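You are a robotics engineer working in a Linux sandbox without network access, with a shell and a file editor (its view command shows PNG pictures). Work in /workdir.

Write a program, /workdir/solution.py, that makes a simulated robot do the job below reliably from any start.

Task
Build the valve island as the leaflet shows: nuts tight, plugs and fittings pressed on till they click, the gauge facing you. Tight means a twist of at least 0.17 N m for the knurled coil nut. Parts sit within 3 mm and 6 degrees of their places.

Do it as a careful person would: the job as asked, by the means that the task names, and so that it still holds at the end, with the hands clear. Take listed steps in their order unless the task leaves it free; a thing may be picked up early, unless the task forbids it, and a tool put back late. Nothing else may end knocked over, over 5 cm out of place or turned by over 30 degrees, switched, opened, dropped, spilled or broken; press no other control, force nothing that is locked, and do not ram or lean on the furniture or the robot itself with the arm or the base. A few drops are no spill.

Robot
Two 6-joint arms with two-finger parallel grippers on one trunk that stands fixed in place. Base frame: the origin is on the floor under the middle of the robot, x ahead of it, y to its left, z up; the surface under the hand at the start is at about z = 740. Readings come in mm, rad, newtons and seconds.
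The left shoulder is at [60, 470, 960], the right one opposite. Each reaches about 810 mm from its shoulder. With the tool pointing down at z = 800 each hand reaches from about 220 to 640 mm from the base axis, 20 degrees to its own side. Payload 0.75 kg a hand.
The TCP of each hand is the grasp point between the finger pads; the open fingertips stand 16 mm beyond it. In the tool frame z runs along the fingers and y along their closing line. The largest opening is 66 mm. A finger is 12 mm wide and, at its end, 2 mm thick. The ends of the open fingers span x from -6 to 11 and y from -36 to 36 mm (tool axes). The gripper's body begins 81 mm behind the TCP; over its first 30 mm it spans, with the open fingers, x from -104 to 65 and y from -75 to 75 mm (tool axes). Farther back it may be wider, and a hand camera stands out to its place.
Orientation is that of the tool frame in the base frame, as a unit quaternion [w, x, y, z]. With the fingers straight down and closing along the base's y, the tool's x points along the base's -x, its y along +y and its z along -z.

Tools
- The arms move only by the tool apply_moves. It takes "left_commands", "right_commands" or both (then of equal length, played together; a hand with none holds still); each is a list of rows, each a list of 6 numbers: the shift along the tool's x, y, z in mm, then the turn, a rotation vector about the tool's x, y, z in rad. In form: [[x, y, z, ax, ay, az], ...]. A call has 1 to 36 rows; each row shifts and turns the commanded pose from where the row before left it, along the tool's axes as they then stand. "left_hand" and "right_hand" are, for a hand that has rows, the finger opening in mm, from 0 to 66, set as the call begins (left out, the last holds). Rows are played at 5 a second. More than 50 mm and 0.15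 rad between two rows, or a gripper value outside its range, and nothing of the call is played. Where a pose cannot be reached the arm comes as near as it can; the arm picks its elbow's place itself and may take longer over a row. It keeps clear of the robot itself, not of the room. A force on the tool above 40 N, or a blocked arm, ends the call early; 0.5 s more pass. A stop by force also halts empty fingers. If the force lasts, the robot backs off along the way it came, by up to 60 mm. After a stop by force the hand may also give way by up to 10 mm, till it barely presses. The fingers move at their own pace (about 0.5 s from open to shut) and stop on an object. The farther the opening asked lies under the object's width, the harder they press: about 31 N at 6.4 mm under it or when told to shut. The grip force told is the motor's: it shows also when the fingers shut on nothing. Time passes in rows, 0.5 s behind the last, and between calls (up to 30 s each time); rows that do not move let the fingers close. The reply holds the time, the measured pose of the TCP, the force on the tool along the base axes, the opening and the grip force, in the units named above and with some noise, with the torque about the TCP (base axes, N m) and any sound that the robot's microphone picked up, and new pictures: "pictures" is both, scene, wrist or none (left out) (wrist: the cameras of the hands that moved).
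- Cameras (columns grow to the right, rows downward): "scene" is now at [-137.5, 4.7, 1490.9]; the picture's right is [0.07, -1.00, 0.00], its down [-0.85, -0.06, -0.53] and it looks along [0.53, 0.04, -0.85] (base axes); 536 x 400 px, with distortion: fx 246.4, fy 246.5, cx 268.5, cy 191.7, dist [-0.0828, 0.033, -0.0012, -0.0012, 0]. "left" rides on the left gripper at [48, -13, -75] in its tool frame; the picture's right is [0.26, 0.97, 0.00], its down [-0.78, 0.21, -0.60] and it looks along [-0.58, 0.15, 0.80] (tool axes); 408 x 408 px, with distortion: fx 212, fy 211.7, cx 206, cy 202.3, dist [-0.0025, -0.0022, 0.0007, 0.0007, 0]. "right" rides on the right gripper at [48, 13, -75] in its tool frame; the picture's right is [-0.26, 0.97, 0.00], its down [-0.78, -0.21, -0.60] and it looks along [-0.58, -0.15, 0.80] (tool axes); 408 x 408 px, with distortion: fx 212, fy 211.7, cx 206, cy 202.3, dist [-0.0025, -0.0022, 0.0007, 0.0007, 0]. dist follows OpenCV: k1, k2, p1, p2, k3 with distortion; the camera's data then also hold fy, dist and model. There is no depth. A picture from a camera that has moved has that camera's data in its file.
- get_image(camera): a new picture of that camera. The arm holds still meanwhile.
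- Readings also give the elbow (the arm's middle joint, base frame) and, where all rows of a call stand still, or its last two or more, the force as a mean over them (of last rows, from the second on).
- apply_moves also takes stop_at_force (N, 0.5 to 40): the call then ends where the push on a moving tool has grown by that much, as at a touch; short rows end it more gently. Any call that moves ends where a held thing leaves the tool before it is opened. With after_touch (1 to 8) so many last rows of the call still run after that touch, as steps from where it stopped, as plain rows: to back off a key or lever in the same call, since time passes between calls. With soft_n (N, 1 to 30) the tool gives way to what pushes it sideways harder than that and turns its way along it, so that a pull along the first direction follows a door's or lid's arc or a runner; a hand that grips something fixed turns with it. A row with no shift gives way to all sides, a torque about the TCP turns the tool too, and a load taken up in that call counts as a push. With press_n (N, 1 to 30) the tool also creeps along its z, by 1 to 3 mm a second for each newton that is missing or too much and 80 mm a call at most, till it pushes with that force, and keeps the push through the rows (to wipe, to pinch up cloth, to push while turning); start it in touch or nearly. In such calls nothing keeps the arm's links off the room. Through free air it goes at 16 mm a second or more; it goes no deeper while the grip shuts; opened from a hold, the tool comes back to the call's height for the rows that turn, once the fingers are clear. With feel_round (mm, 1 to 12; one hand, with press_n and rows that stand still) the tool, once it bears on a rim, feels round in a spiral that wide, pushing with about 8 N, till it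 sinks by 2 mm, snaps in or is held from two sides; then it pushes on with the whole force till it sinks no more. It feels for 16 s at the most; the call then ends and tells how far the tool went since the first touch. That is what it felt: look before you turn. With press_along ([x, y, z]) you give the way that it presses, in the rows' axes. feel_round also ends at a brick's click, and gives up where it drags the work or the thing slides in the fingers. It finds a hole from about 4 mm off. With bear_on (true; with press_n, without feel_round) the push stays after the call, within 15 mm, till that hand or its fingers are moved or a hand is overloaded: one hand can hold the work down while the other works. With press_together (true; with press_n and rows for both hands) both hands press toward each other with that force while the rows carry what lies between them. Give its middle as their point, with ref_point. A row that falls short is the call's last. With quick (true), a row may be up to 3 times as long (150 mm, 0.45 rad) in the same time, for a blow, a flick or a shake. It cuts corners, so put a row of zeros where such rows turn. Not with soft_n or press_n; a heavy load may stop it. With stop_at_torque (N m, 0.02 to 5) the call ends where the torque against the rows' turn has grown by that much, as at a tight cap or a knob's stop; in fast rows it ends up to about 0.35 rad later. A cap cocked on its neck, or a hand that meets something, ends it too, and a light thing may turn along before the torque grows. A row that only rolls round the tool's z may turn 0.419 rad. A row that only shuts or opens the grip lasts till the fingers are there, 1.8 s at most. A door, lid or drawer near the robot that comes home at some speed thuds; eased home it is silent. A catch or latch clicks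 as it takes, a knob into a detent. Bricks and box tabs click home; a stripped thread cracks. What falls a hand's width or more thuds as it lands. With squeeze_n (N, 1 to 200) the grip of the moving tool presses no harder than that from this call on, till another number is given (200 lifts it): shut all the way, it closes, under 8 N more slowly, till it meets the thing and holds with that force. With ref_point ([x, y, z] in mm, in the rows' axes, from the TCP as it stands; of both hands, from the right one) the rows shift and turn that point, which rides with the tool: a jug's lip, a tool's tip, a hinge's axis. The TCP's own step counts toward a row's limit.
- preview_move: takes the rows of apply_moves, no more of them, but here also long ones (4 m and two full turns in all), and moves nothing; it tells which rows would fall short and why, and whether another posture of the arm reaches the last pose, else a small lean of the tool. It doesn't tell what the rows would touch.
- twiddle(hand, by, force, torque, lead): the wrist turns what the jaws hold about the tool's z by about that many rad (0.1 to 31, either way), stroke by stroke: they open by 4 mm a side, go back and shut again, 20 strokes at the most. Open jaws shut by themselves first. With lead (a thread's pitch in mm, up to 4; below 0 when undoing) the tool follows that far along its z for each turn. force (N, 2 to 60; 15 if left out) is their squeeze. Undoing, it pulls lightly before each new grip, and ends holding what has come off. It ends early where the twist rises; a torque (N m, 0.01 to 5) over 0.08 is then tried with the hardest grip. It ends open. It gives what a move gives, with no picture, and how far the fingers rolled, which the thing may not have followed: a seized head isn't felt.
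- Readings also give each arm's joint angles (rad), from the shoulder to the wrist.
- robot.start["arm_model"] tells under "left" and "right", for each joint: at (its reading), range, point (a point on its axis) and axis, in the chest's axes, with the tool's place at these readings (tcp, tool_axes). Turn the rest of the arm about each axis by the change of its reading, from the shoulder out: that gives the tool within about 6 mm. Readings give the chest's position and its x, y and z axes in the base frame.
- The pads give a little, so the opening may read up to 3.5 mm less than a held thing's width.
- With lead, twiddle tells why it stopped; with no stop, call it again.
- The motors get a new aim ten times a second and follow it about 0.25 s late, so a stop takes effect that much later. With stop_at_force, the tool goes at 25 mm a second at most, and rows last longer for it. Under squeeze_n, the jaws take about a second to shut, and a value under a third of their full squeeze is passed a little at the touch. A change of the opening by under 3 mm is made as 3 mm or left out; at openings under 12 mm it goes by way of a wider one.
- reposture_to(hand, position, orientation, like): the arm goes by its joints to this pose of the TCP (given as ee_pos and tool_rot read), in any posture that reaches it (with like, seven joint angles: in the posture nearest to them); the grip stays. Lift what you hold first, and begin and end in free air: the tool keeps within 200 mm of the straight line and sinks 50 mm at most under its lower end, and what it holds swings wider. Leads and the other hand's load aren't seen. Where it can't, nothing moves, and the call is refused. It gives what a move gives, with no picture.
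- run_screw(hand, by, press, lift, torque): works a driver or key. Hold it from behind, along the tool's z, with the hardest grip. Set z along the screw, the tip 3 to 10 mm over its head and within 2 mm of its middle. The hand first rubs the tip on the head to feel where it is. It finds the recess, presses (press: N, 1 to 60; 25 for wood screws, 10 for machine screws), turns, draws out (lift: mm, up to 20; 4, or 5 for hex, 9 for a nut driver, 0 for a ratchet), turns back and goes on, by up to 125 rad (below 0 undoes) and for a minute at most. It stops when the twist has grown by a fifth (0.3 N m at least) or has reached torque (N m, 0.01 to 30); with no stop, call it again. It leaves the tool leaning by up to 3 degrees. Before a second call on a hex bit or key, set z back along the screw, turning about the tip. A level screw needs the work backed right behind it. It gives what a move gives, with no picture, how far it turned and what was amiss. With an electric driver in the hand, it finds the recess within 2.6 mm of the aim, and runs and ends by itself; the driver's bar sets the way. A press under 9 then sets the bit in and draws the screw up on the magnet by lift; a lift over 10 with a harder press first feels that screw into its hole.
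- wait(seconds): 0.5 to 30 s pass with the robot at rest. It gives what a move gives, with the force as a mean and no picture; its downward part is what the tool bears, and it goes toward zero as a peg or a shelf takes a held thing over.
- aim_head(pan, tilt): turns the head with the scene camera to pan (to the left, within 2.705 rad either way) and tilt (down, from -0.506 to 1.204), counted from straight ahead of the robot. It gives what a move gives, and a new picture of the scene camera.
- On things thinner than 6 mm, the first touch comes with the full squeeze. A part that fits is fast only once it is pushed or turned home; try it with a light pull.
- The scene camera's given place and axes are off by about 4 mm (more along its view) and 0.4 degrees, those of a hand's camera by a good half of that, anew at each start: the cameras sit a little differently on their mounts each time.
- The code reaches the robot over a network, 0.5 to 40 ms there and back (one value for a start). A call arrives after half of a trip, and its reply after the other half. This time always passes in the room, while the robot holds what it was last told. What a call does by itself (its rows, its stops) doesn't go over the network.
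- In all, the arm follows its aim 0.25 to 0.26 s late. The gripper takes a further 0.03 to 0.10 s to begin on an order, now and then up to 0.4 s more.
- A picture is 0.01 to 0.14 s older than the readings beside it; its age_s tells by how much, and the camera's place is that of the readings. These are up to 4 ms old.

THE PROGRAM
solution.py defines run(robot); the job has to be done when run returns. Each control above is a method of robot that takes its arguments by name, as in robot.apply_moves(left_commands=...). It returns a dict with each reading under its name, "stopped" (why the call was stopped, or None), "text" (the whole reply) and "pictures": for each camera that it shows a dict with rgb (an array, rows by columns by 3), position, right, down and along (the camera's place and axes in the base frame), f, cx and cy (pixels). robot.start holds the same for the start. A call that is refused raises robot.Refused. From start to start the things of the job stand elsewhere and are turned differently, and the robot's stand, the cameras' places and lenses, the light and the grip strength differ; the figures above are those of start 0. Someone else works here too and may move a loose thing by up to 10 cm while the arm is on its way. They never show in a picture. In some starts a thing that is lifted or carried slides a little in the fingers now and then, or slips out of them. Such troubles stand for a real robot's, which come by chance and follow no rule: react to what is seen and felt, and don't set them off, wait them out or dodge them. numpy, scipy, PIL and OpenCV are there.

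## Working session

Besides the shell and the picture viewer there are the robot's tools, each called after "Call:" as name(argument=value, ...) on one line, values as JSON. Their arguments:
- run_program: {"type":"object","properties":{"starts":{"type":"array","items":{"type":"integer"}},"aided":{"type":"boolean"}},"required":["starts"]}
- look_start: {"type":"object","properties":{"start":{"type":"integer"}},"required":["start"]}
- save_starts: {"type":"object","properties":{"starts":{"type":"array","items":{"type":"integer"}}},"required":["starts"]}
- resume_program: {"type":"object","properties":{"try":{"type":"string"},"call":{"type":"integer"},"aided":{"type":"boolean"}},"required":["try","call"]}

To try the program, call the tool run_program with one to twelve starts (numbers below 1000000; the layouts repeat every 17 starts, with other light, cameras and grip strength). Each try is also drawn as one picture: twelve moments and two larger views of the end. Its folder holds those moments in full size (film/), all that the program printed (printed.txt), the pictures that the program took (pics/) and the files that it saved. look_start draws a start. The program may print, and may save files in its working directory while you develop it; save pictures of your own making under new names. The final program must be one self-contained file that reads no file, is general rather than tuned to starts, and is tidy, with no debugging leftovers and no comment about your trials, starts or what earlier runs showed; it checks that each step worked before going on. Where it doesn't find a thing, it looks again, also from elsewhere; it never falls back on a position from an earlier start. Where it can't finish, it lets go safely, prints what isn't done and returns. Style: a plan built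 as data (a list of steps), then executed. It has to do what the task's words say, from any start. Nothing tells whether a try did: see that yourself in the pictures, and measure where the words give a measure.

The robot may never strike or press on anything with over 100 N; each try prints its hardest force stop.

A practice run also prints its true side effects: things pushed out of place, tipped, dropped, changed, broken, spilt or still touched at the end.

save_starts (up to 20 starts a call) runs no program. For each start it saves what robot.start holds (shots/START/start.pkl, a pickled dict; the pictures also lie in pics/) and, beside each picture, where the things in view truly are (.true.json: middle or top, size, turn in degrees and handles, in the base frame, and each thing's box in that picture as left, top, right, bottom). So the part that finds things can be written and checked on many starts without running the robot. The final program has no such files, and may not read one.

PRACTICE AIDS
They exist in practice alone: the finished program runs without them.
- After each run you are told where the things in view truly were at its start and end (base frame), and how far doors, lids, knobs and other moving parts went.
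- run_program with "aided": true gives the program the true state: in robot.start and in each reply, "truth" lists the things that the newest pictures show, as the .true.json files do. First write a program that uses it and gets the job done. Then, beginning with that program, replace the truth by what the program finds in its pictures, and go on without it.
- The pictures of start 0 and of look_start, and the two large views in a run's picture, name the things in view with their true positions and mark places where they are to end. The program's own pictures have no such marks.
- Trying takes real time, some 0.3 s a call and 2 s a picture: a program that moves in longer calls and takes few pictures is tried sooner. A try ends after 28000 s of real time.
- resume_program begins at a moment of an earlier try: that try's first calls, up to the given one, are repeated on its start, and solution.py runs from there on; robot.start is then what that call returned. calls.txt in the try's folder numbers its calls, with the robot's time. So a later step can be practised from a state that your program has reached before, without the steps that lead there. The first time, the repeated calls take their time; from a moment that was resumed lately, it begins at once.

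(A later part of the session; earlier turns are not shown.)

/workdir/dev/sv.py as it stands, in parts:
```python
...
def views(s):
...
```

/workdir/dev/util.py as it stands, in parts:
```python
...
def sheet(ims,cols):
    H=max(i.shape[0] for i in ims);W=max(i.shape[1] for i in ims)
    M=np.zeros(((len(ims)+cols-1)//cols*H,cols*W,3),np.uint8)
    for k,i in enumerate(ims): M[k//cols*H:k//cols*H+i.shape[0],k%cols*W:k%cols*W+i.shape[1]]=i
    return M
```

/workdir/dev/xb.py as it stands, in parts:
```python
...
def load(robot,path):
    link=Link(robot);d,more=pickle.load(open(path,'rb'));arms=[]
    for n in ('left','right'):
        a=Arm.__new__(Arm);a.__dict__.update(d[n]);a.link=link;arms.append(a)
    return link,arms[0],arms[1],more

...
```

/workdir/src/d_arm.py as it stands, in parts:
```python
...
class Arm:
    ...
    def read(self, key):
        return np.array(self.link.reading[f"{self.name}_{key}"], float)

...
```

```bash
cd /workdir && cat src/e_bench.py tmp/t.py dev/sv.py dev/lib.py dev/build.py
```

```text
# ---------------------------------------------------------------- what stands where

class Thing:
    def __init__(self, kind, pose):
        self.kind, self.shape, self.pose = kind, SHAPES[kind], pose

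    @property
    def body(self):
        return self.shape, self.pose

    @property
    def middle(self):
        return apply(self.pose, middle_of(self.kind))


def disk(radius):
    return cv2.getStructuringElement(cv2.MORPH_ELLIPSE, (2 * radius + 1,) * 2)


class Bench:
    """The island as far as it is built, the loose things, and the parts of the table seen to be bare."""

    CORNER, CELLS = np.array([100, -650]), (800, 1300)  # a map of the table in millimetres
    STRANGER = 45  # the height allowed for whatever is not known

    def __init__(self, pose):
        self.pose, self.island = pose, list(SHAPES["manifold"])
        self.things, self.missing = [], []
        self.bare = np.zeros(self.CELLS, np.uint8)
        self.claim((self.island, pose))

    @classmethod
    def discover(cls, view):
        """The bench, from a picture of the head's camera that shows the manifold; else None."""
        shape, level = SHAPES["manifold"], shift(560, 0, TABLE + DECK)
        starts = sweep(view, shape, [level @ turn(Z, a) for a in range(-30, 31, 6)], grid(160, 240, 6), blur=1.2, keep=6)
        best = max((fit(view, shape, pose, (10, 10, 0.1, 0.05, 0.05, 5), reaches=(3, 2, 2, 2)) for pose in starts),
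                   key=lambda seen: seen.count, default=Fit(level))
        note("manifold", best.share, best.count, best.pose[:3, 3], heading(best.pose))
        return cls(best.pose) if best.share > 0.5 else None

    def bodies(self, but=None):
        return [(self.island, self.pose)] + [thing.body for thing in self.things if thing is not but]

    def lose(self, thing):
        if thing in self.things:
            self.things.remove(thing)
            self.missing.append(thing.kind)

    def build_in(self, thing, place):
        self.things.remove(thing)
        self.island += [solid.moved(place) for solid in thing.shape]

    def within_work(self, points):
        local = apply(inv(self.pose), points)
        return (np.abs(local[..., 0] + 80) < 280) & (np.abs(local[..., 1]) < 450)

    # -- the map

    def outlines(self, bodies):
        """The top height and the outline on the map of each solid, the lowest first."""
        pieces = [apply(pose, solid.corners) for shape, pose in bodies for solid in shape]
        return [(p[:, 2].max() - TABLE, cv2.convexHull(np.int32((p[:, :2] - self.CORNER).round()[:, ::-1])))
                for p in sorted(pieces, key=lambda p: p[:, 2].max())]

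    def claim(self, body):
        """The table under and around a known thing holds no stranger."""
        for _, outline in self.outlines([body]):
            cv2.fillConvexPoly(self.bare, outline, 1)
            cv2.polylines(self.bare, [outline], True, 1, 36)

    def heights(self, but=None):
        """How high things stand on each cell. What is unknown behind the island may be a tall stand."""
        unknown = cv2.distanceTransform(1 - cv2.morphologyEx(self.bare, cv2.MORPH_CLOSE, disk(7)), cv2.DIST_L2, 3)
        behind = np.arange(self.CELLS[0])[:, None] + self.CORNER[0] > self.pose[0, 3] + 50
        heights = np.where(unknown > 0, self.STRANGER + 1.5 * unknown * behind, -50).astype(np.float32)
        for height, outline in self.outlines(self.bodies(but)):
            cv2.fillConvexPoly(heights, outline, float(height))
        return heights

    # -- looking

    def balance(self, view, hiding):
        pixels = view.lattice(6).reshape(-1, 2)
        table = self.within_work(view.onto(pixels, TABLE))
        table &= cast(self.bodies() + hiding, view.pose[:3, 3], view.rays(pixels))[1] < 0
        view.balance(pixels[table] if table.sum() > 30 else pixels)

    def note_bare(self, view, hiding):
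        off = view.tones - tone(MAT)
        plain = (np.linalg.norm(chroma(off), axis=-1) < 0.045) & (np.abs(off.mean(-1) + 0.1) < 0.45)
        plain = cv2.erode(cv2.medianBlur(np.uint8(plain & ~view.covered(hiding)), 5), disk(1))
        cells = np.stack(np.mgrid[1:self.CELLS[0]:4, 1:self.CELLS[1]:4], -1) + self.CORNER
        pixels = view.project(np.dstack([cells, np.full(cells.shape[:2], TABLE)]))
        self.bare |= np.kron(view.sample(pixels, plain) & view.inside(pixels), np.ones((4, 4), np.uint8))

    def blotches(self, view, kind, known):
        """Points above the table where the picture shows a patch of the kind's colour and about its size."""
        mask = np.uint8(resembles(view.tones, SHAPES[kind][0].colour) & ~known)
        mask = cv2.morphologyEx(cv2.morphologyEx(mask, cv2.MORPH_CLOSE, disk(1)), cv2.MORPH_OPEN, np.ones((2, 2)))
        count, _, stats, centres = cv2.connectedComponentsWithStats(mask)
        if count < 2:
            return []
        points = view.onto(centres[1:], TABLE + 15)
        depth = (points - view.pose[:3, 3]) @ view.pose[:3, 2]
        size = stats[1:, 4] * (depth / view.focal[0]) ** 2 / np.sort(np.ptp(corners_of(kind), axis=0))[1:].prod()
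        good = np.flatnonzero((size > 0.2) & (size < 3.5) & self.within_work(points))
        return list(points[good[np.argsort(np.abs(np.log(size[good])))]])

    @staticmethod
    def match(view, kind, poses, moves, others):
        """The best fit of a kind at or near any of the poses, and its merit from 0 to 1."""
        shape, best, merit = SHAPES[kind], None, 0.0
        for pose in sweep(view, shape, poses, moves, others, keep=min(2 + len(poses) // 8, 8)):
            seen = fit(view, shape, pose, (4, 4, 1.2, 0.7, 0.7, 8), others, (5, 3, 2, 2),
                       pivot=frame(apply(pose, middle_of(kind))))
            alike, shown = likeness(view, shape, seen.pose, others)
            rating = seen.share * min(alike + 0.25, 1) * min(shown + 0.35, 1) * min(seen.count / 25, 1)
            if best is None or rating * seen.count ** 0.3 > merit * best.count ** 0.3:
                best, merit = seen, rating
        return best, merit

    def guesses(self, view, kind, known, tumbled):
        """Groups of poses at which a thing of this kind may stand, each with the shifts to try."""
        shifts = grid(15, 15, 1.5)
        if kind in FITTINGS:
            for block in (thing for thing in self.things if thing.kind == "block"):
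                for hole in BLOCK_HOLES:
                    spins = [0] if KINDS[kind].round else range(0, 360, 90)
                    yield [block.pose @ shift(*hole) @ turn(Z, a) for a in spins], grid(3, 3, 1.5)
        if kind in FITTINGS and not tumbled:
            return
        for x, y, _ in self.blotches(view, kind, known)[:5]:
            if kind == "block":
                yield [shift(x, y, TABLE) @ turn(Z, a) for a in range(-90, 90, 6)], grid(30, 30, 2)
                continue
            rests = KINDS[kind].rests if tumbled else [Z]
            yield [shift(x, y, TABLE) @ turn(Z, a) @ resting(kind, up) for up in rests
                   for a in ([0] if KINDS[kind].round and up[2] else range(0, 360, 12))], shifts

    def search(self, sights, tumbled=False):
        """Look for what is missing in (view, hiding bodies) sights; the surest finds are taken first."""
        for view, hiding in sights:
            self.balance(view, hiding)
            self.note_bare(view, hiding)
        for bar in (0.8, 0.6):
            for view, hiding in sights:
                known = view.covered(self.bodies() + hiding) if self.missing else None
                for kind in sorted(set(self.missing), key=lambda name: (name != "block", name)):
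                    for poses, moves in self.guesses(view, kind, known, tumbled):
                        if kind not in self.missing:
                            break
                        self.consider(view, kind, poses, moves, hiding, bar)

    def consider(self, view, kind, poses, moves, hiding, bar):
        seen, merit = self.match(view, kind, poses, moves, self.bodies() + hiding)
        note("  try", kind, round(merit, 2), seen and (round(seen.share, 2), seen.count, seen.pose[:3, 3], round(heading(seen.pose))))
        if merit < bar:
            return
        thing = Thing(kind, seen.pose)
        if all(np.linalg.norm(other.middle - thing.middle) > 16 for other in self.things):
            self.things.append(thing)
            self.missing.remove(kind)
            self.claim(thing.body)
exec(open('/workdir/dev/sv.py').read())
LOUD=len(sys.argv)>1
def note(*a):
    if LOUD: print(*a)
V=pickle.load(open('tmp/views.pkl','rb'))
for s in ([int(a) for a in sys.argv[1:]] or range(9)):
    t0=time.time();b=Bench.discover(View(V[s][0]));t1=time.time()
    print(s,b and (b.pose[:3,3],round(heading(b.pose),1)),round(t1-t0,1))
    b=Bench(M);b.missing=['block','elbow','gauge']+['silencer']*2+['coil','nut','plug']*3+[c+' valve' for c in TINTS]
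    S=[(View(p,pose),[(finger_shape(op),tool)]) for p,pose,op,tool in V[s][1]]
    b.search([S[i] for i in (3,8,4,9,2,7,0,5)])
    tr=truth(s);out=[]
    for t in b.things:
        c=[p for k,p in tr if k==t.kind]
        if not c: continue
        p=min(c,key=lambda p:gap(p,t.pose)[0]);d,a=gap(p,t.pose)
        if t.kind in('nut','silencer'): a=0
        if d>2.5 or a>4: out.append((t.kind,round(d,1),round(a)))
    print('   missing',b.missing,'off',out,round(time.time()-t1,1))
    H=b.heights();cv2.imwrite(f'tmp/h{s}.png',np.clip((H[::-2,::-2]+50)*1.7,0,255).astype('u1'))
exec(open('/workdir/dev/lib.py').read())
M=shift(577,-52.7,767.6)
NAMES={'solenoid coil':('coil',15.5,0),'knurled coil nut':('nut',0,0),'coil plug':('plug',5,0),'bronze silencer':('silencer',0,0),'stem elbow':('elbow',0,6.75),'pressure gauge':('gauge',0,0),'fittings block':('block',0,0)}
NAMES.update({c+' valve':(c+' valve',14,0) for c in TINTS})
def truth(s):
    out={}
    for cam in ('scene','left','right'):
        for t in json.load(open(f'/workdir/shots/{s%17}/pics/000_{cam}.true.json'))['things']:
            if t['name'] in NAMES:
                k,dx,dy=NAMES[t['name']]
                out[k,tuple(t['centre'])]=shift(*t['centre'][:2],t['foot_top_z'][0])@turn(Z,t['yaw']+90)@shift(dx,dy)
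    return [(k,p) for (k,_),p in out.items()]
def register(arm,view,others=(),first=False):
    others=[arm.fingers(),*others];S=SHAPES['manifold']
    pivot=frame(apply(view.pose,(0,0,130)))
    starts=[M]
    if first: starts=sweep(view,S,[pivot@turn(Z,a)@inv(pivot)@M for a in (-6,-3,0,3,6)],grid(24,24,2),others)
    s=max((fit(view,S,p,(10,10,10,4,4,4) if first else (3,3,3,1.5,1.5,1.5),others,(8,6,4,3,2,2) if first else (4,3,2,2),pivot,M) for p in starts),key=lambda f:f.count)
    q=arm.joints;rel=inv(view.pose)@s.pose
    if s.share>.5:
        arm.forget_local_error()
        arm.learn(lambda e:twist(inv(pivot)@arm.true_pose(q,e)@arm.mount(e)@rel@inv(M)@pivot),s.information/4)
        view.pose=arm.pose@arm.mount()
    return s
def views(s):
    start,data=pickle.load(open(f'/workdir/runs/021_start{s}/survey.pkl','rb'))
    class Rb: pass
    Rb.start=start
    link=Link(Rb);arms=[Arm(link,n) for n in ('left','right')];out=[]
    for a in arms:
        link.reading=start;a.calibrate_mount(a.view(start['pictures'][a.name]))
        for k,(p,r) in enumerate(data[a.name]):
            link.reading=r;a.forget_local_error();v=a.view(p);register(a,v,first=k==0);out.append((p,v.pose,a.opening,a.pose))
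    return data['scene'],out
if __name__=='__main__' and sys.argv[0].endswith('sv.py'):
    pickle.dump({s:views(s) for s in range(9)},open('/workdir/tmp/views.pkl','wb'))
import sys,json,pickle,glob,time
sys.path.insert(0,'/workdir/dev')
for f in sorted(glob.glob('/workdir/src/[a-z]_*.py')):
    exec(compile(open(f).read(),f,'exec'))
np.set_printoptions(precision=2,suppress=True,linewidth=200)
from util import loadpic,sheet
def overlay(view,bodies,others=(),s=3,crop=None,flip=True,label=''):
    im=cv2.resize(view.rgb.astype('u1')[...,::-1],None,fx=s,fy=s,interpolation=cv2.INTER_CUBIC)
    allp=[]
    for k,(shape,pose) in enumerate(bodies):
        pts,tan,ex,_=visible_edges(view,shape,pose,list(others)+[b for j,b in enumerate(bodies) if j!=k])
        if not len(pts): continue
        px=view.project(apply(pose,pts)); allp.append(px)
        for (u,v),e in zip(px,ex):
            cv2.circle(im,(int(((u+.5)*s-.5)*16),int(((v+.5)*s-.5)*16)),12,(0,0,255) if np.abs(e).sum()>0 else (255,0,255),-1,cv2.LINE_AA,4)
    if crop is not None and allp:
        a=np.vstack(allp);lo=np.maximum(a.min(0)-crop,0)*s;hi=(a.max(0)+crop)*s
        im=im[int(lo[1]):int(hi[1]),int(lo[0]):int(hi[0])]
    if flip and view.rgb.shape[0]==view.rgb.shape[1]: im=im[::-1,::-1]
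    im=im.copy()
    cv2.putText(im,label,(3,14),0,0.5,(255,0,0),1)
    return im
import sys,glob
# build.py [extra files]: concatenates src/*.py (and extras) into solution.py
s=''.join(open(f).read() for f in sorted(glob.glob('/workdir/src/[a-z]_*.py')))
for f in sys.argv[1:]: s+='\n\n'+open(f).read()
open('/workdir/solution.py','w').write(s)
```

```bash
cd /workdir && cat dev/xb.py dev/x7.py dev/x8.py dev/x9.py dev/util.py
```

```text
import pickle,time
np.set_printoptions(precision=2,suppress=True,linewidth=200)
DOWN=frame(rotation=np.diag([-1.,1,-1]))
def hand(p,yaw,lean,roll=0): return frame(p)@turn(Z,yaw)@turn(Y,-lean)@DOWN@turn(Z,roll)
M=shift(577,-52.7,767.6)
LOG=[]
_call=Link.call
def call(self,tool,**k):
    r=_call(self,tool,**k);LOG.append((tool,k,{a:b for a,b in r.items() if a!='pictures'}));return r
Link.call=call
def jgo(arm,T):
    q0,q1=arm.joints,arm.solve(T);n=int(np.abs(q1-q0).max()/.08)+4
    arm.forget_local_error()
    return arm.follow([q0+(q1-q0)*(1-np.cos(np.pi*k/n))/2 for k in range(1,n+1)])
def register(arm,view,others=(),first=False):
    others=[arm.fingers(),*others];S=SHAPES['manifold']
    pivot=frame(apply(view.pose,(0,0,130)))
    starts=[M]
    if first: starts=sweep(view,S,[pivot@turn(Z,a)@inv(pivot)@M for a in (-6,-3,0,3,6)],grid(24,24,2),others)
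    s=max((fit(view,S,p,(10,10,10,4,4,4) if first else (3,3,3,1.5,1.5,1.5),others,(8,6,4,3,2,2) if first else (4,3,2,2),pivot,M) for p in starts),key=lambda f:f.count)
    q=arm.joints;rel=inv(view.pose)@s.pose
    print('  reg',round(s.share,2),s.count,twist(inv(pivot)@s.pose@inv(M)@pivot)*[1,1,1,57,57,57],np.sqrt(np.diag(np.linalg.inv(s.information+1e-9*np.eye(6))))*[1,1,1,57,57,57])
    if s.share>.5:
        arm.forget_local_error()
        arm.learn(lambda e:twist(inv(pivot)@arm.true_pose(q,e)@arm.mount(e)@rel@inv(M)@pivot),s.information/4)
        view.pose=arm.pose@arm.mount()
    return s
def miss(arm,T): return np.r_[arm.pose[:3,3]-T[:3,3],np.degrees(rotvec(arm.pose[:3,:3]@T[:3,:3].T))]
PAD=np.array([3.4,0,13.])
def grasp(p,yaw,lean,roll): return hand(p,yaw,lean,roll)@frame(-PAD)
def look_at(arm,shape,pose,others=(),coarse=True,view=None):
    v=view or arm.view();o=[arm.fingers(),*others]
    starts=sweep(v,shape,[pose@turn(Z,a) for a in (-8,0,8)],grid(12,12,1.5),o) if coarse else [pose]
    f=max((fit(v,shape,p,(4,4,1.0,.5,.5,5),o) for p in starts),key=lambda f:f.count)
    print('  look',round(f.share,2),f.count,f.pose[:3,3],heading(f.pose),slant(f.pose))
    return f
def in_hand(arm,shape,rel,view,others=()):
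    P=arm.pose
    f=fit(view,shape,P@rel,(2,1,2,3,5,3),[arm.fingers(),*others],(8,6,4,3,2,2),P@frame(PAD))
    r=inv(P)@f.pose
    print('  in hand',round(f.share,2),f.count,twist(frame(-PAD)@r@inv(rel)@frame(PAD))*[1,1,1,57,57,57],np.sqrt(np.diag(np.linalg.inv(f.information+1e-6*np.eye(6))))*[1,1,1,57,57,57])
    return r
def say(arm,tag):
    r=arm.link.reading
    print(tag,len(LOG),arm.pose[:3,3],'F',arm.read('ft_force'),'M',arm.read('moment'),'w',arm.opening,arm.read('gripper_force'),r.get('stopped'),[l for l in r['text'].splitlines() if not l.startswith(('left','right','chest','head','t:'))])
def save(name,*o): pickle.dump(o,open(name+'.pkl','wb'))
def dump(name,link,arms,**more):
    pickle.dump(({a.name:{k:v for k,v in a.__dict__.items() if k!='link'} for a in arms},more),open(name+'.pkl','wb'));print('saved',name,'at call',len(LOG))
def load(robot,path):
    link=Link(robot);d,more=pickle.load(open(path,'rb'));arms=[]
    for n in ('left','right'):
        a=Arm.__new__(Arm);a.__dict__.update(d[n]);a.link=link;arms.append(a)
    return link,arms[0],arms[1],more

OUT=open('out.txt','w')
_print=print
def print(*a): _print(*a,file=OUT,flush=True)
def where(arm,rel,seat): return twist(inv(seat)@arm.pose@rel)*[1,1,1,57.3,57.3,57.3]
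def news(arm):
    r=arm.link.reading
    return [l for l in r['text'].splitlines() if not l.startswith(('left','right','chest','head','t:','stops so'))]
def lower(arm,rel,seat,mouth,done=0.7,step=4,pushes=(0,2,3,4,5,6,8,10),stirs=(1,2,2.5,3,3,3,3,3),trim=None):
    trim=np.zeros(2) if trim is None else trim
    stuck=0;z=where(arm,rel,seat)[2];zc=z
    for k in range(60):
        h=where(arm,rel,seat)
        print('   low',len(LOG),h,'trim',trim,'stuck',stuck,'F',arm.read('ft_force'),arm.opening,news(arm))
        if h[2]<done: return True
        if k: stuck=stuck+1 if z-h[2]<.8 else 0
        if stuck>=len(pushes): return False
        z=h[2]
        if z>mouth-1.5: trim-=.5*h[:2]
        z0=zc;zc=max(zc-step,z-step-1,-2)
        free=z>mouth+step+1
        n=1 if free else 6
        path=[arm.solve(seat@shift(*trim,z0+(zc-z0)*i/n)@inv(rel)) for i in range(1,n+1)]
        if arm.follow(path,push=pushes[stuck],stir=0 if free else stirs[stuck]): print('STOP',news(arm))
def take(arm,kind,P,G,opening,others=(),up=100):
    S=SHAPES[kind]
    jgo(arm,shift(z=up)@P@G);arm.grip(opening)
    arm.follow(arm.line(shift(z=38)@P@G));P=look_at(arm,S,P,others).pose
    arm.follow(arm.line(shift(z=15)@P@G,6));m=miss(arm,shift(z=15)@P@G);print('  miss',m)
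    arm.follow(arm.line(frame(-m[:3])@P@G,5));print('  miss',miss(arm,P@G))
    arm.grip(0);say(arm,'shut')
    rel=inv(arm.pose)@P
    rel=in_hand(arm,S,rel,arm.view())
    arm.follow(arm.line(shift(z=up)@arm.pose));say(arm,'up')
    return in_hand(arm,S,rel,arm.view())
def bring(arm,kind,rel,seat,mouth,others=()):
    S=SHAPES[kind]
    jgo(arm,shift(z=mouth+45)@seat@inv(rel))
    v=arm.view();rel=in_hand(arm,S,rel,v);register(arm,v,[(S,arm.pose@rel),*others])
    arm.follow(arm.line(shift(z=mouth+14)@seat@inv(rel),6))
    v=arm.view();rel=in_hand(arm,S,rel,v);register(arm,v,[(S,arm.pose@rel),*others])
    return rel
def leave(arm,opening,up=60):
    arm.follow([arm.joints],opening=opening);arm.grip(opening);say(arm,'open')
    arm.follow(arm.line(shift(z=up)@arm.pose));return arm.view()
def lower(arm,rel,seat,mouth,done=0.8,step=5,pushes=(0,1,2,3,4,5,6,8),rocks=(1,2,2.5,3,3,3,3,3),trim=None):
    trim=np.zeros(2) if trim is None else trim
    stuck=0;z=where(arm,rel,seat)[2];zc=z
    for k in range(60):
        h=where(arm,rel,seat)
        print('   low',len(LOG),h,'trim',trim,'stuck',stuck,'F',arm.read('ft_force'),arm.opening,news(arm))
        if h[2]<done: return True
        if k: stuck=stuck+1 if z-h[2]<1 else 0
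        if stuck>=len(pushes): return False
        z=h[2]
        if z>mouth-1.5: trim-=.4*h[:2]
        z0=zc;zc=max(zc-step,z-(2 if stuck else step+1),-2)
        free=z>mouth+step+1
        n=1 if free else 10
        path=[]
        for i in range(1,n+1):
            a=np.radians(rocks[stuck])*min(1,i/2,(n-i)/2);ph=.8*i+2*k
            path.append(arm.solve(seat@frame((*trim,z0+(zc-z0)*i/n),rot(a*np.array([np.cos(ph),np.sin(ph),0])))@inv(rel)))
        if arm.follow(path,push=pushes[stuck]): print('STOP',news(arm))
def take(arm,kind,P,G,opening,others=(),up=100):
    S=SHAPES[kind]
    jgo(arm,shift(z=up)@P@G);arm.grip(opening)
    arm.follow(arm.line(shift(z=38)@P@G));P=look_at(arm,S,P,others).pose
    arm.follow(arm.line(shift(z=18)@P@G,6));m=miss(arm,shift(z=18)@P@G);print('  miss',m)
    arm.follow(arm.line(frame(-.7*m[:3])@P@G,5));print('  miss',miss(arm,P@G))
    arm.grip(0);say(arm,'shut')
    d=twist(frame(-PAD)@inv(arm.pose)@P@G@frame(PAD))*[1,0,1,0,1,0]
    rel=frame(PAD)@untwist(d)@frame(-PAD)@inv(G)
    rel=in_hand(arm,S,rel,arm.view())
    arm.follow(arm.line(shift(z=up)@arm.pose));say(arm,'up')
    return in_hand(arm,S,rel,arm.view())
def run(robot):
    link,L,R,more=load(robot,'/workdir/runs/018_start0/s3.pkl');z=more['z']
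    try:
        top=M@shift(14,55,56)
        placed=[(SHAPES['manifold'],M),(SHAPES['blue valve'],M@shift(14,55,0)),(SHAPES['coil'],M@shift(14,55,26))]
        def at(a,z): return top@shift(z=z)@turn(Z,a)@grasp((0,0,9),0,48,0)
        def tq(): 
            return (R.read('moment')+np.cross(R.pose[:3,3]-top[:3,3],R.read('ft_force'))/1000)[2]
        for k in range(24):
            if k%8==0: R.anchor()
            R.follow([R.aim]*2+[R.solve(at(a,z)) for a in np.linspace(8,76,10)[1:]],opening=34)
            v=R.view();f=fit(v,SHAPES['nut'],top@shift(z=z),(2,2,3,1,1,1),[R.fingers()]+placed)
            print('nut',k,round(f.share,2),f.count,(inv(top)@f.pose)[:3,3],'t',link.reading['t'],twist(inv(at(76,z))@R.pose)*[1,1,1,57,57,57],'tq',tq())
            z=max(0,(inv(top)@f.pose)[2,3])
            R.follow([R.aim]*3+[R.solve(at(a,z)) for a in np.linspace(76,8,10)[1:]],opening=0)
            print('  turned',R.opening,twist(inv(at(8,z))@R.pose)*[1,1,1,57,57,57],R.read('moment'),R.read('ft_force'),'tq',tq(),news(R))
        R.grip(34)
        dump('s4',link,(L,R),z=z)
    except Exception as e:
        import traceback;print(traceback.format_exc())
    finally: pickle.dump(LOG,open('log.pkl','wb'))
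def run(robot):
    link,L,R,more=load(robot,'/workdir/runs/019_start0/s4.pkl');z=0
    try:
        top=M@shift(14,55,56)
        placed=[(SHAPES['blue valve'],M@shift(14,55,0)),(SHAPES['coil'],M@shift(14,55,26)),(SHAPES['nut'],top)]
        def at(a,z): return top@shift(z=z)@turn(Z,a)@grasp((0,0,9),0,48,0)
        def tq(): 
            return (R.read('moment')+np.cross(R.pose[:3,3]-top[:3,3],R.read('ft_force'))/1000)[2]
        for lim in (.15,.2,.25,.3):
            R.anchor()
            R.follow([R.solve(at(a,z)) for a in np.linspace(heading(R.pose@inv(grasp((0,0,9),0,48,0))),76,10)[1:]])
            R.follow([R.aim]*3+[R.solve(at(a,z)) for a in np.linspace(76,8,12)[1:]],opening=0,stop_at_torque=lim)
            print('  turned',lim,heading(R.pose@inv(grasp((0,0,9),0,48,0))),R.read('moment'),R.read('ft_force'),'tq',tq(),news(R))
            R.grip(34)
        R.follow(R.line(shift(z=50)@R.pose));R.anchor()
        seat=M@shift(14-32.5,55,26+10.8)
        rel=take(R,'plug',shift(464,-199,740)@turn(Z,-35)@shift(5),grasp((0,0,17),0,51,180),34,up=120)
        rel=bring(R,'plug',rel,seat,6.7,placed)
        dump('p',link,(L,R),rel=rel,seat=seat)
        print(lower(R,rel,seat,6.7,done=-1,pushes=(0,2,4,6,9,12,15,18,21),rocks=(1,1.5,1.5,1.5,1,1,1,1,1)))
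        v=R.view();in_hand(R,SHAPES['plug'],rel,v)
        v=leave(R,36,50);look_at(R,SHAPES['plug'],seat,[(SHAPES['manifold'],M)]+placed,False,v);placed.append((SHAPES['plug'],seat))
        R.follow(R.line(shift(z=40)@R.pose));R.anchor()
        B=shift(644,-272,747)@turn(Z,22)
        blk=[(SHAPES['block'],B@shift(z=-7))]
        for kind,src,port,G,op in (('gauge',(28,-35),'rear right',grasp((0,0,42),0,30,0),54),('elbow',(28,35),'front right',grasp((0,-7,27),0,30,0),42)):
            seat=M@shift(*PORTS[port],PORT_TOP-11)
            rel=take(R,kind,B@shift(*src),G,op,blk,up=110)
            rel=bring(R,kind,rel,seat,11,placed)
            dump(kind,link,(L,R),rel=rel,seat=seat)
            print(lower(R,rel,seat,11,done=-2,pushes=(0,2,4,6,9,12,15,18,21),rocks=(1,1.5,1.5,1.5,1,1,1,1,1)))
            v=R.view();in_hand(R,SHAPES[kind],rel,v)
            v=leave(R,op,50);look_at(R,SHAPES[kind],seat,[(SHAPES['manifold'],M)]+placed,False,v);placed.append((SHAPES[kind],seat))
            R.follow(R.line(shift(z=40)@R.pose));R.anchor()
        dump('s5',link,(L,R))
    except Exception as e:
        import traceback;print(traceback.format_exc())
    finally: pickle.dump(LOG,open('log.pkl','wb'))
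LOOKS=[((470,30,900),-25,15,0),((500,0,850),-20,40,0),((490,40,880),0,42,180),((500,200,920),0,40,180),((330,130,920),0,37,180)]
PARK=np.array([.35,0,1.8,0,1.0,0])
def qgo(arm,q1):
    q0=arm.joints;n=int(np.abs(q1-q0).max()/.11)+4
    arm.forget_local_error()
    return arm.follow([q0+(q1-q0)*(1-np.cos(np.pi*k/n))/2 for k in range(1,n+1)])
def lookpose(arm,p,yaw,lean,roll):
    if arm.side>0: return hand((p[0],-p[1]-90,p[2]),-yaw,lean,roll)
    return hand(p,yaw,lean,roll)
def run(robot):
    link=Link(robot);L,R=Arm(link,'left'),Arm(link,'right');data={}
    try:
        for a in (L,R): print(a.calibrate_mount(a.view(robot.start['pictures'][a.name])),a.errors[12:18]);a.anchor();qgo(a,PARK)
        data['scene']=link.picture('scene')
        for a in (L,R):
            data[a.name]=[]
            for k,l in enumerate(LOOKS):
                qgo(a,a.solve(lookpose(a,*l)));p=link.picture(a.name);data[a.name].append((p,link.reading))
                if k<2: register(a,a.view(p),first=True)
            qgo(a,np.r_[PARK[:5],a.joints[5]])
    except Exception as e:
        import traceback;print(traceback.format_exc())
    finally: pickle.dump((robot.start,data),open('survey.pkl','wb'))
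import cv2,numpy as np,json,pickle
def loadpic(path):
    p=json.load(open(path+'.json'))
    for k in ('position','right','down','along','dist'): p[k]=np.array(p[k],float)
    p['rgb']=cv2.imread(path+'.png')[...,::-1].copy()
    return p
def proj(p,P):
    R=np.array([p['right'],p['down'],p['along']])
    return cv2.projectPoints((np.reshape(P,(-1,3))-p['position'])@R.T,np.zeros(3),np.zeros(3),np.array([[p['f'],0,p['cx']],[0,p['fy'],p['cy']],[0,0,1]]),p['dist'])[0].reshape(-1,2)
def rect(p,x0,x1,y0,y1,z,s):
    ys,xs=np.meshgrid(np.arange(y1,y0,-1/s),np.arange(x1,x0,-1/s))
    uv=proj(p,np.stack([xs,ys,0*xs+z],-1)).reshape(*xs.shape,2).astype('f4')
    im=cv2.remap(p['rgb'][...,::-1],uv[...,0],uv[...,1],cv2.INTER_CUBIC)
    for x in range(int(x0)//10*10,int(x1),10):
        v=int((x1-x)*s);cv2.line(im,(0,v),(6,v),(0,0,255))
        if x%20==0: cv2.putText(im,str(x),(8,v+4),0,0.35,(0,0,255))
    for y in range(int(y0)//10*10,int(y1),10):
        u=int((y1-y)*s);cv2.line(im,(u,0),(u,6),(0,0,255))
        if y%20==0: cv2.putText(im,str(y),(u-10,18),0,0.35,(0,0,255))
    return im
def zoom(p,u0,v0,u1,v1,s):
    im=cv2.resize(p['rgb'][v0:v1,u0:u1,::-1],None,fx=s,fy=s,interpolation=cv2.INTER_CUBIC)
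    for u in range(u0//10*10+10,u1,10):
        x=int((u-u0+.5)*s);cv2.line(im,(x,0),(x,6),(0,0,255))
        if u%20==0: cv2.putText(im,str(u),(x-10,18),0,0.35,(0,0,255))
    for v in range(v0//10*10+10,v1,10):
        y=int((v-v0+.5)*s);cv2.line(im,(0,y),(6,y),(0,0,255))
        if v%20==0: cv2.putText(im,str(v),(8,y+4),0,0.35,(0,0,255))
    return im
def sheet(ims,cols):
    H=max(i.shape[0] for i in ims);W=max(i.shape[1] for i in ims)
    M=np.zeros(((len(ims)+cols-1)//cols*H,cols*W,3),np.uint8)
    for k,i in enumerate(ims): M[k//cols*H:k//cols*H+i.shape[0],k%cols*W:k%cols*W+i.shape[1]]=i
    return M
```

```bash
cd /workdir && python tmp/t.py 2 2>&1 | cut -c1-120 | head -120
```

```text
manifold 0.8753623188405797 604 [572.93 -53.5  767.59] -0.23205125975466473
2 (array([572.93, -53.5 , 767.59]), np.float64(-0.2)) 7.1
  try coil 0.99 (np.float64(0.99), 305, array([620.49, 224.91, 739.07]), 14)
  try coil 0.89 (np.float64(0.92), 211, array([647.1 , 130.31, 739.3 ]), -12)
  try coil 0.25 (np.float64(0.43), 70, array([776.41, 116.51, 740.03]), -132)
  try green valve 0.68 (np.float64(0.68), 165, array([400.65, 194.3 , 739.13]), -28)
  try nut 0.03 (np.float64(0.2), 9, array([610.29, 138.87, 739.84]), 0)
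  try nut 0.03 (np.float64(0.2), 10, array([583.01, 211.12, 739.89]), 0)
  try plug 0.3 (np.float64(0.72), 28, array([623.31, 228.99, 740.06]), 9)
  try plug 0.17 (np.float64(0.87), 13, array([649.27, 124.9 , 739.97]), -1)
  try plug 0.38 (np.float64(0.58), 88, array([767.89, 137.42, 739.96]), -12)
  try plug 0.37 (np.float64(0.55), 38, array([774.98, -75.34, 739.92]), -177)
  try plug 0.53 (np.float64(0.53), 82, array([584.41, 380.41, 739.88]), -123)
  try red valve 0.81 (np.float64(0.81), 185, array([530.13, 143.37, 739.7 ]), 4)
  try block 0.89 (np.float64(0.89), 219, array([ 640.11, -281.04,  741.19]), 1)
  try coil 0.18 (np.float64(0.28), 46, array([ 699.02, -321.01,  739.94]), -108)
  try elbow 0.21 (np.float64(0.85), 50, array([ 612.35, -316.45,  748.13]), 86)
  try elbow 0.18 (np.float64(0.73), 43, array([ 610.97, -246.4 ,  748.23]), 93)
  try elbow 0.11 (np.float64(0.44), 35, array([ 663.43, -312.81,  748.11]), -180)
  try elbow 0.44 (np.float64(0.93), 67, array([ 668.03, -245.45,  748.35]), 0)
  try gauge 0.07 (np.float64(0.3), 25, array([ 613.95, -312.4 ,  748.14]), -94)
  try gauge 0.1 (np.float64(0.41), 43, array([ 608.38, -240.44,  748.01]), 176)
  try gauge 0.53 (np.float64(0.83), 58, array([ 668.07, -315.42,  747.98]), 3)
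  try gauge 0.1 (np.float64(0.3), 36, array([ 661.78, -244.95,  748.28]), -176)
  try nut 0.94 (np.float64(0.94), 72, array([ 393.37, -217.49,  739.83]), 0)
  try nut 0.64 (np.float64(0.68), 50, array([ 404.12, -321.87,  740.1 ]), 0)
  try nut 0.72 (np.float64(0.72), 49, array([ 475.9 , -273.72,  740.07]), 0)
  try plug 0.32 (np.float64(0.42), 44, array([778.85, -27.89, 739.96]), -140)
  try plug 0.9 (np.float64(0.9), 135, array([ 559.61, -301.81,  740.05]), 10)
  try plug 0.3 (np.float64(0.37), 25, array([ 701.64, -327.98,  740.15]), -178)
  try plug 0.59 (np.float64(0.93), 42, array([762.32,  10.89, 740.05]), -174)
  try plug 0.78 (np.float64(0.8), 90, array([ 472.82, -366.87,  740.22]), -14)
  try silencer 0.99 (np.float64(0.99), 88, array([ 613.05, -316.37,  747.86]), 1)
  try silencer 0.98 (np.float64(0.98), 85, array([ 611.68, -246.46,  748.03]), 1)
  try blue valve 1.0 (np.float64(1.0), 203, array([431.16,  22.14, 738.95]), 32)
  try coil 0.55 (np.float64(0.89), 129, array([542.65, 276.14, 740.11]), 0)
  try coil 0.35 (np.float64(0.55), 51, array([ 487.93, -150.59,  739.85]), 121)
  try elbow 0.0 None
  try elbow 0.0 None
  try elbow 0.0 None
  try elbow 0.0 None
  try gauge 0.0 None
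  try gauge 0.0 None
  try gauge 0.0 None
  try gauge 0.0 None
  try green valve 0.92 (np.float64(1.0), 133, array([400.59, 194.27, 739.68]), -28)
  try nut 0.09 (np.float64(0.36), 12, array([528.55, 283.54, 740.19]), 0)
  try plug 0.6 (np.float64(0.87), 60, array([ 489.68, -153.34,  740.08]), -34)
  try elbow 0.0 None
  try elbow 0.0 None
  try elbow 0.0 None
  try elbow 0.0 None
  try gauge 0.0 None
  try gauge 0.0 None
  try gauge 0.0 None
  try gauge 0.0 None
  try nut 0.97 (np.float64(0.97), 77, array([ 475.26, -272.87,  739.8 ]), 0)
  try nut 0.78 (np.float64(0.79), 60, array([ 403.54, -320.62,  739.76]), 0)
  try plug 0.96 (np.float64(0.96), 115, array([ 489.11, -155.14,  740.43]), -36)
  try plug 0.89 (np.float64(0.91), 136, array([ 472.83, -366.12,  740.04]), -14)
  try elbow 0.0 None
  try elbow 0.0 None
  try elbow 0.0 None
  try elbow 0.0 None
  try gauge 0.0 None
  try gauge 0.0 None
  try gauge 0.0 None
  try gauge 0.0 None
  try elbow 0.07 (np.float64(0.37), 20, array([ 613.19, -315.  ,  748.17]), 178)
  try elbow 0.1 (np.float64(0.41), 29, array([ 611.69, -244.98,  748.12]), -89)
  try elbow 0.0 None
  try elbow 0.16 (np.float64(1.0), 27, array([ 667.72, -244.88,  748.43]), 91)
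  try gauge 0.0 (0.0, 0, array([ 611.12, -319.49,  747.98]), -89)
  try gauge 0.05 (np.float64(0.22), 24, array([ 610.77, -243.83,  748.29]), -170)
  try gauge 0.0 None
  try gauge 0.05 (np.float64(0.35), 18, array([ 664.34, -244.35,  748.42]), 98)
  try elbow 0.0 None
  try elbow 0.0 None
  try elbow 0.0 None
  try elbow 0.0 None
  try gauge 0.0 None
  try gauge 0.0 None
  try gauge 0.0 None
  try gauge 0.0 None
  try elbow 0.11 (np.float64(0.45), 30, array([ 611.92, -314.95,  748.08]), -173)
  try elbow 0.05 (np.float64(0.36), 14, array([ 611.05, -246.23,  747.87]), -2)
  try elbow 0.06 (np.float64(0.43), 15, array([ 669.24, -316.2 ,  748.44]), 179)
  try elbow 0.0 None
  try gauge 0.01 (np.float64(0.25), 3, array([ 618.8 , -320.56,  748.37]), -89)
  try gauge 0.06 (np.float64(0.25), 18, array([ 610.16, -243.84,  748.21]), 92)
  try gauge 0.3 (np.float64(0.88), 50, array([ 668.31, -314.64,  747.97]), 175)
  try gauge 0.0 None
  try nut 0.0 (0.0, 0, array([ 729.19, -415.51,  740.  ]), 0)
  try coil 0.25 (np.float64(0.43), 70, array([776.41, 116.51, 740.03]), -132)
  try elbow 0.0 None
  try elbow 0.0 None
  try elbow 0.0 None
  try elbow 0.0 None
  try gauge 0.0 None
  try gauge 0.0 None
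  try gauge 0.0 None
  try gauge 0.0 None
  try coil 0.18 (np.float64(0.28), 46, array([ 699.02, -321.01,  739.94]), -108)
  try elbow 0.08 (np.float64(0.4), 21, array([ 613.73, -315.41,  747.98]), -89)
  try elbow 0.08 (np.float64(0.57), 16, array([ 611.17, -246.02,  748.23]), 90)
  try elbow 0.11 (np.float64(0.44), 35, array([ 663.43, -312.81,  748.11]), -180)
  try elbow 0.44 (np.float64(0.93), 67, array([ 668.03, -245.45,  748.35]), 0)
  try gauge 0.07 (np.float64(0.3), 25, array([ 613.95, -312.4 ,  748.14]), -94)
  try gauge 0.1 (np.float64(0.41), 43, array([ 608.38, -240.44,  748.01]), 176)
  try gauge 0.53 (np.float64(0.83), 58, array([ 668.07, -315.42,  747.98]), 3)
  try gauge 0.1 (np.float64(0.3), 36, array([ 661.78, -244.95,  748.28]), -176)
  try nut 0.64 (np.float64(0.68), 50, array([ 404.12, -321.87,  740.1 ]), 0)
  try coil 0.55 (np.float64(0.89), 129, array([542.65, 276.14, 740.11]), 0)
  try elbow 0.0 None
  try elbow 0.0 None
  try elbow 0.0 None
  try elbow 0.0 None
  try gauge 0.0 None
  try gauge 0.0 None
  try gauge 0.0 None
```

```bash
cd /workdir && cat > tmp/v.py <<'E'
exec(open('/workdir/dev/sv.py').read())
V=pickle.load(open('tmp/views.pkl','rb'));s=int(sys.argv[1])
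ims=[p['rgb'][::-1,::-1,::-1] for p,*_ in V[s][1]]
sc=cv2.resize(V[s][0]['rgb'][...,::-1],None,fx=1.5,fy=1.5,interpolation=cv2.INTER_CUBIC)
M_=sheet(ims,5)
out=np.zeros((M_.shape[0]+sc.shape[0],M_.shape[1],3),'u1');out[:M_.shape[0]]=M_;out[M_.shape[0]:,:sc.shape[1]]=sc
cv2.imwrite('tmp/v.png',out)
E
python tmp/v.py 2
```

```text
(no output)
```

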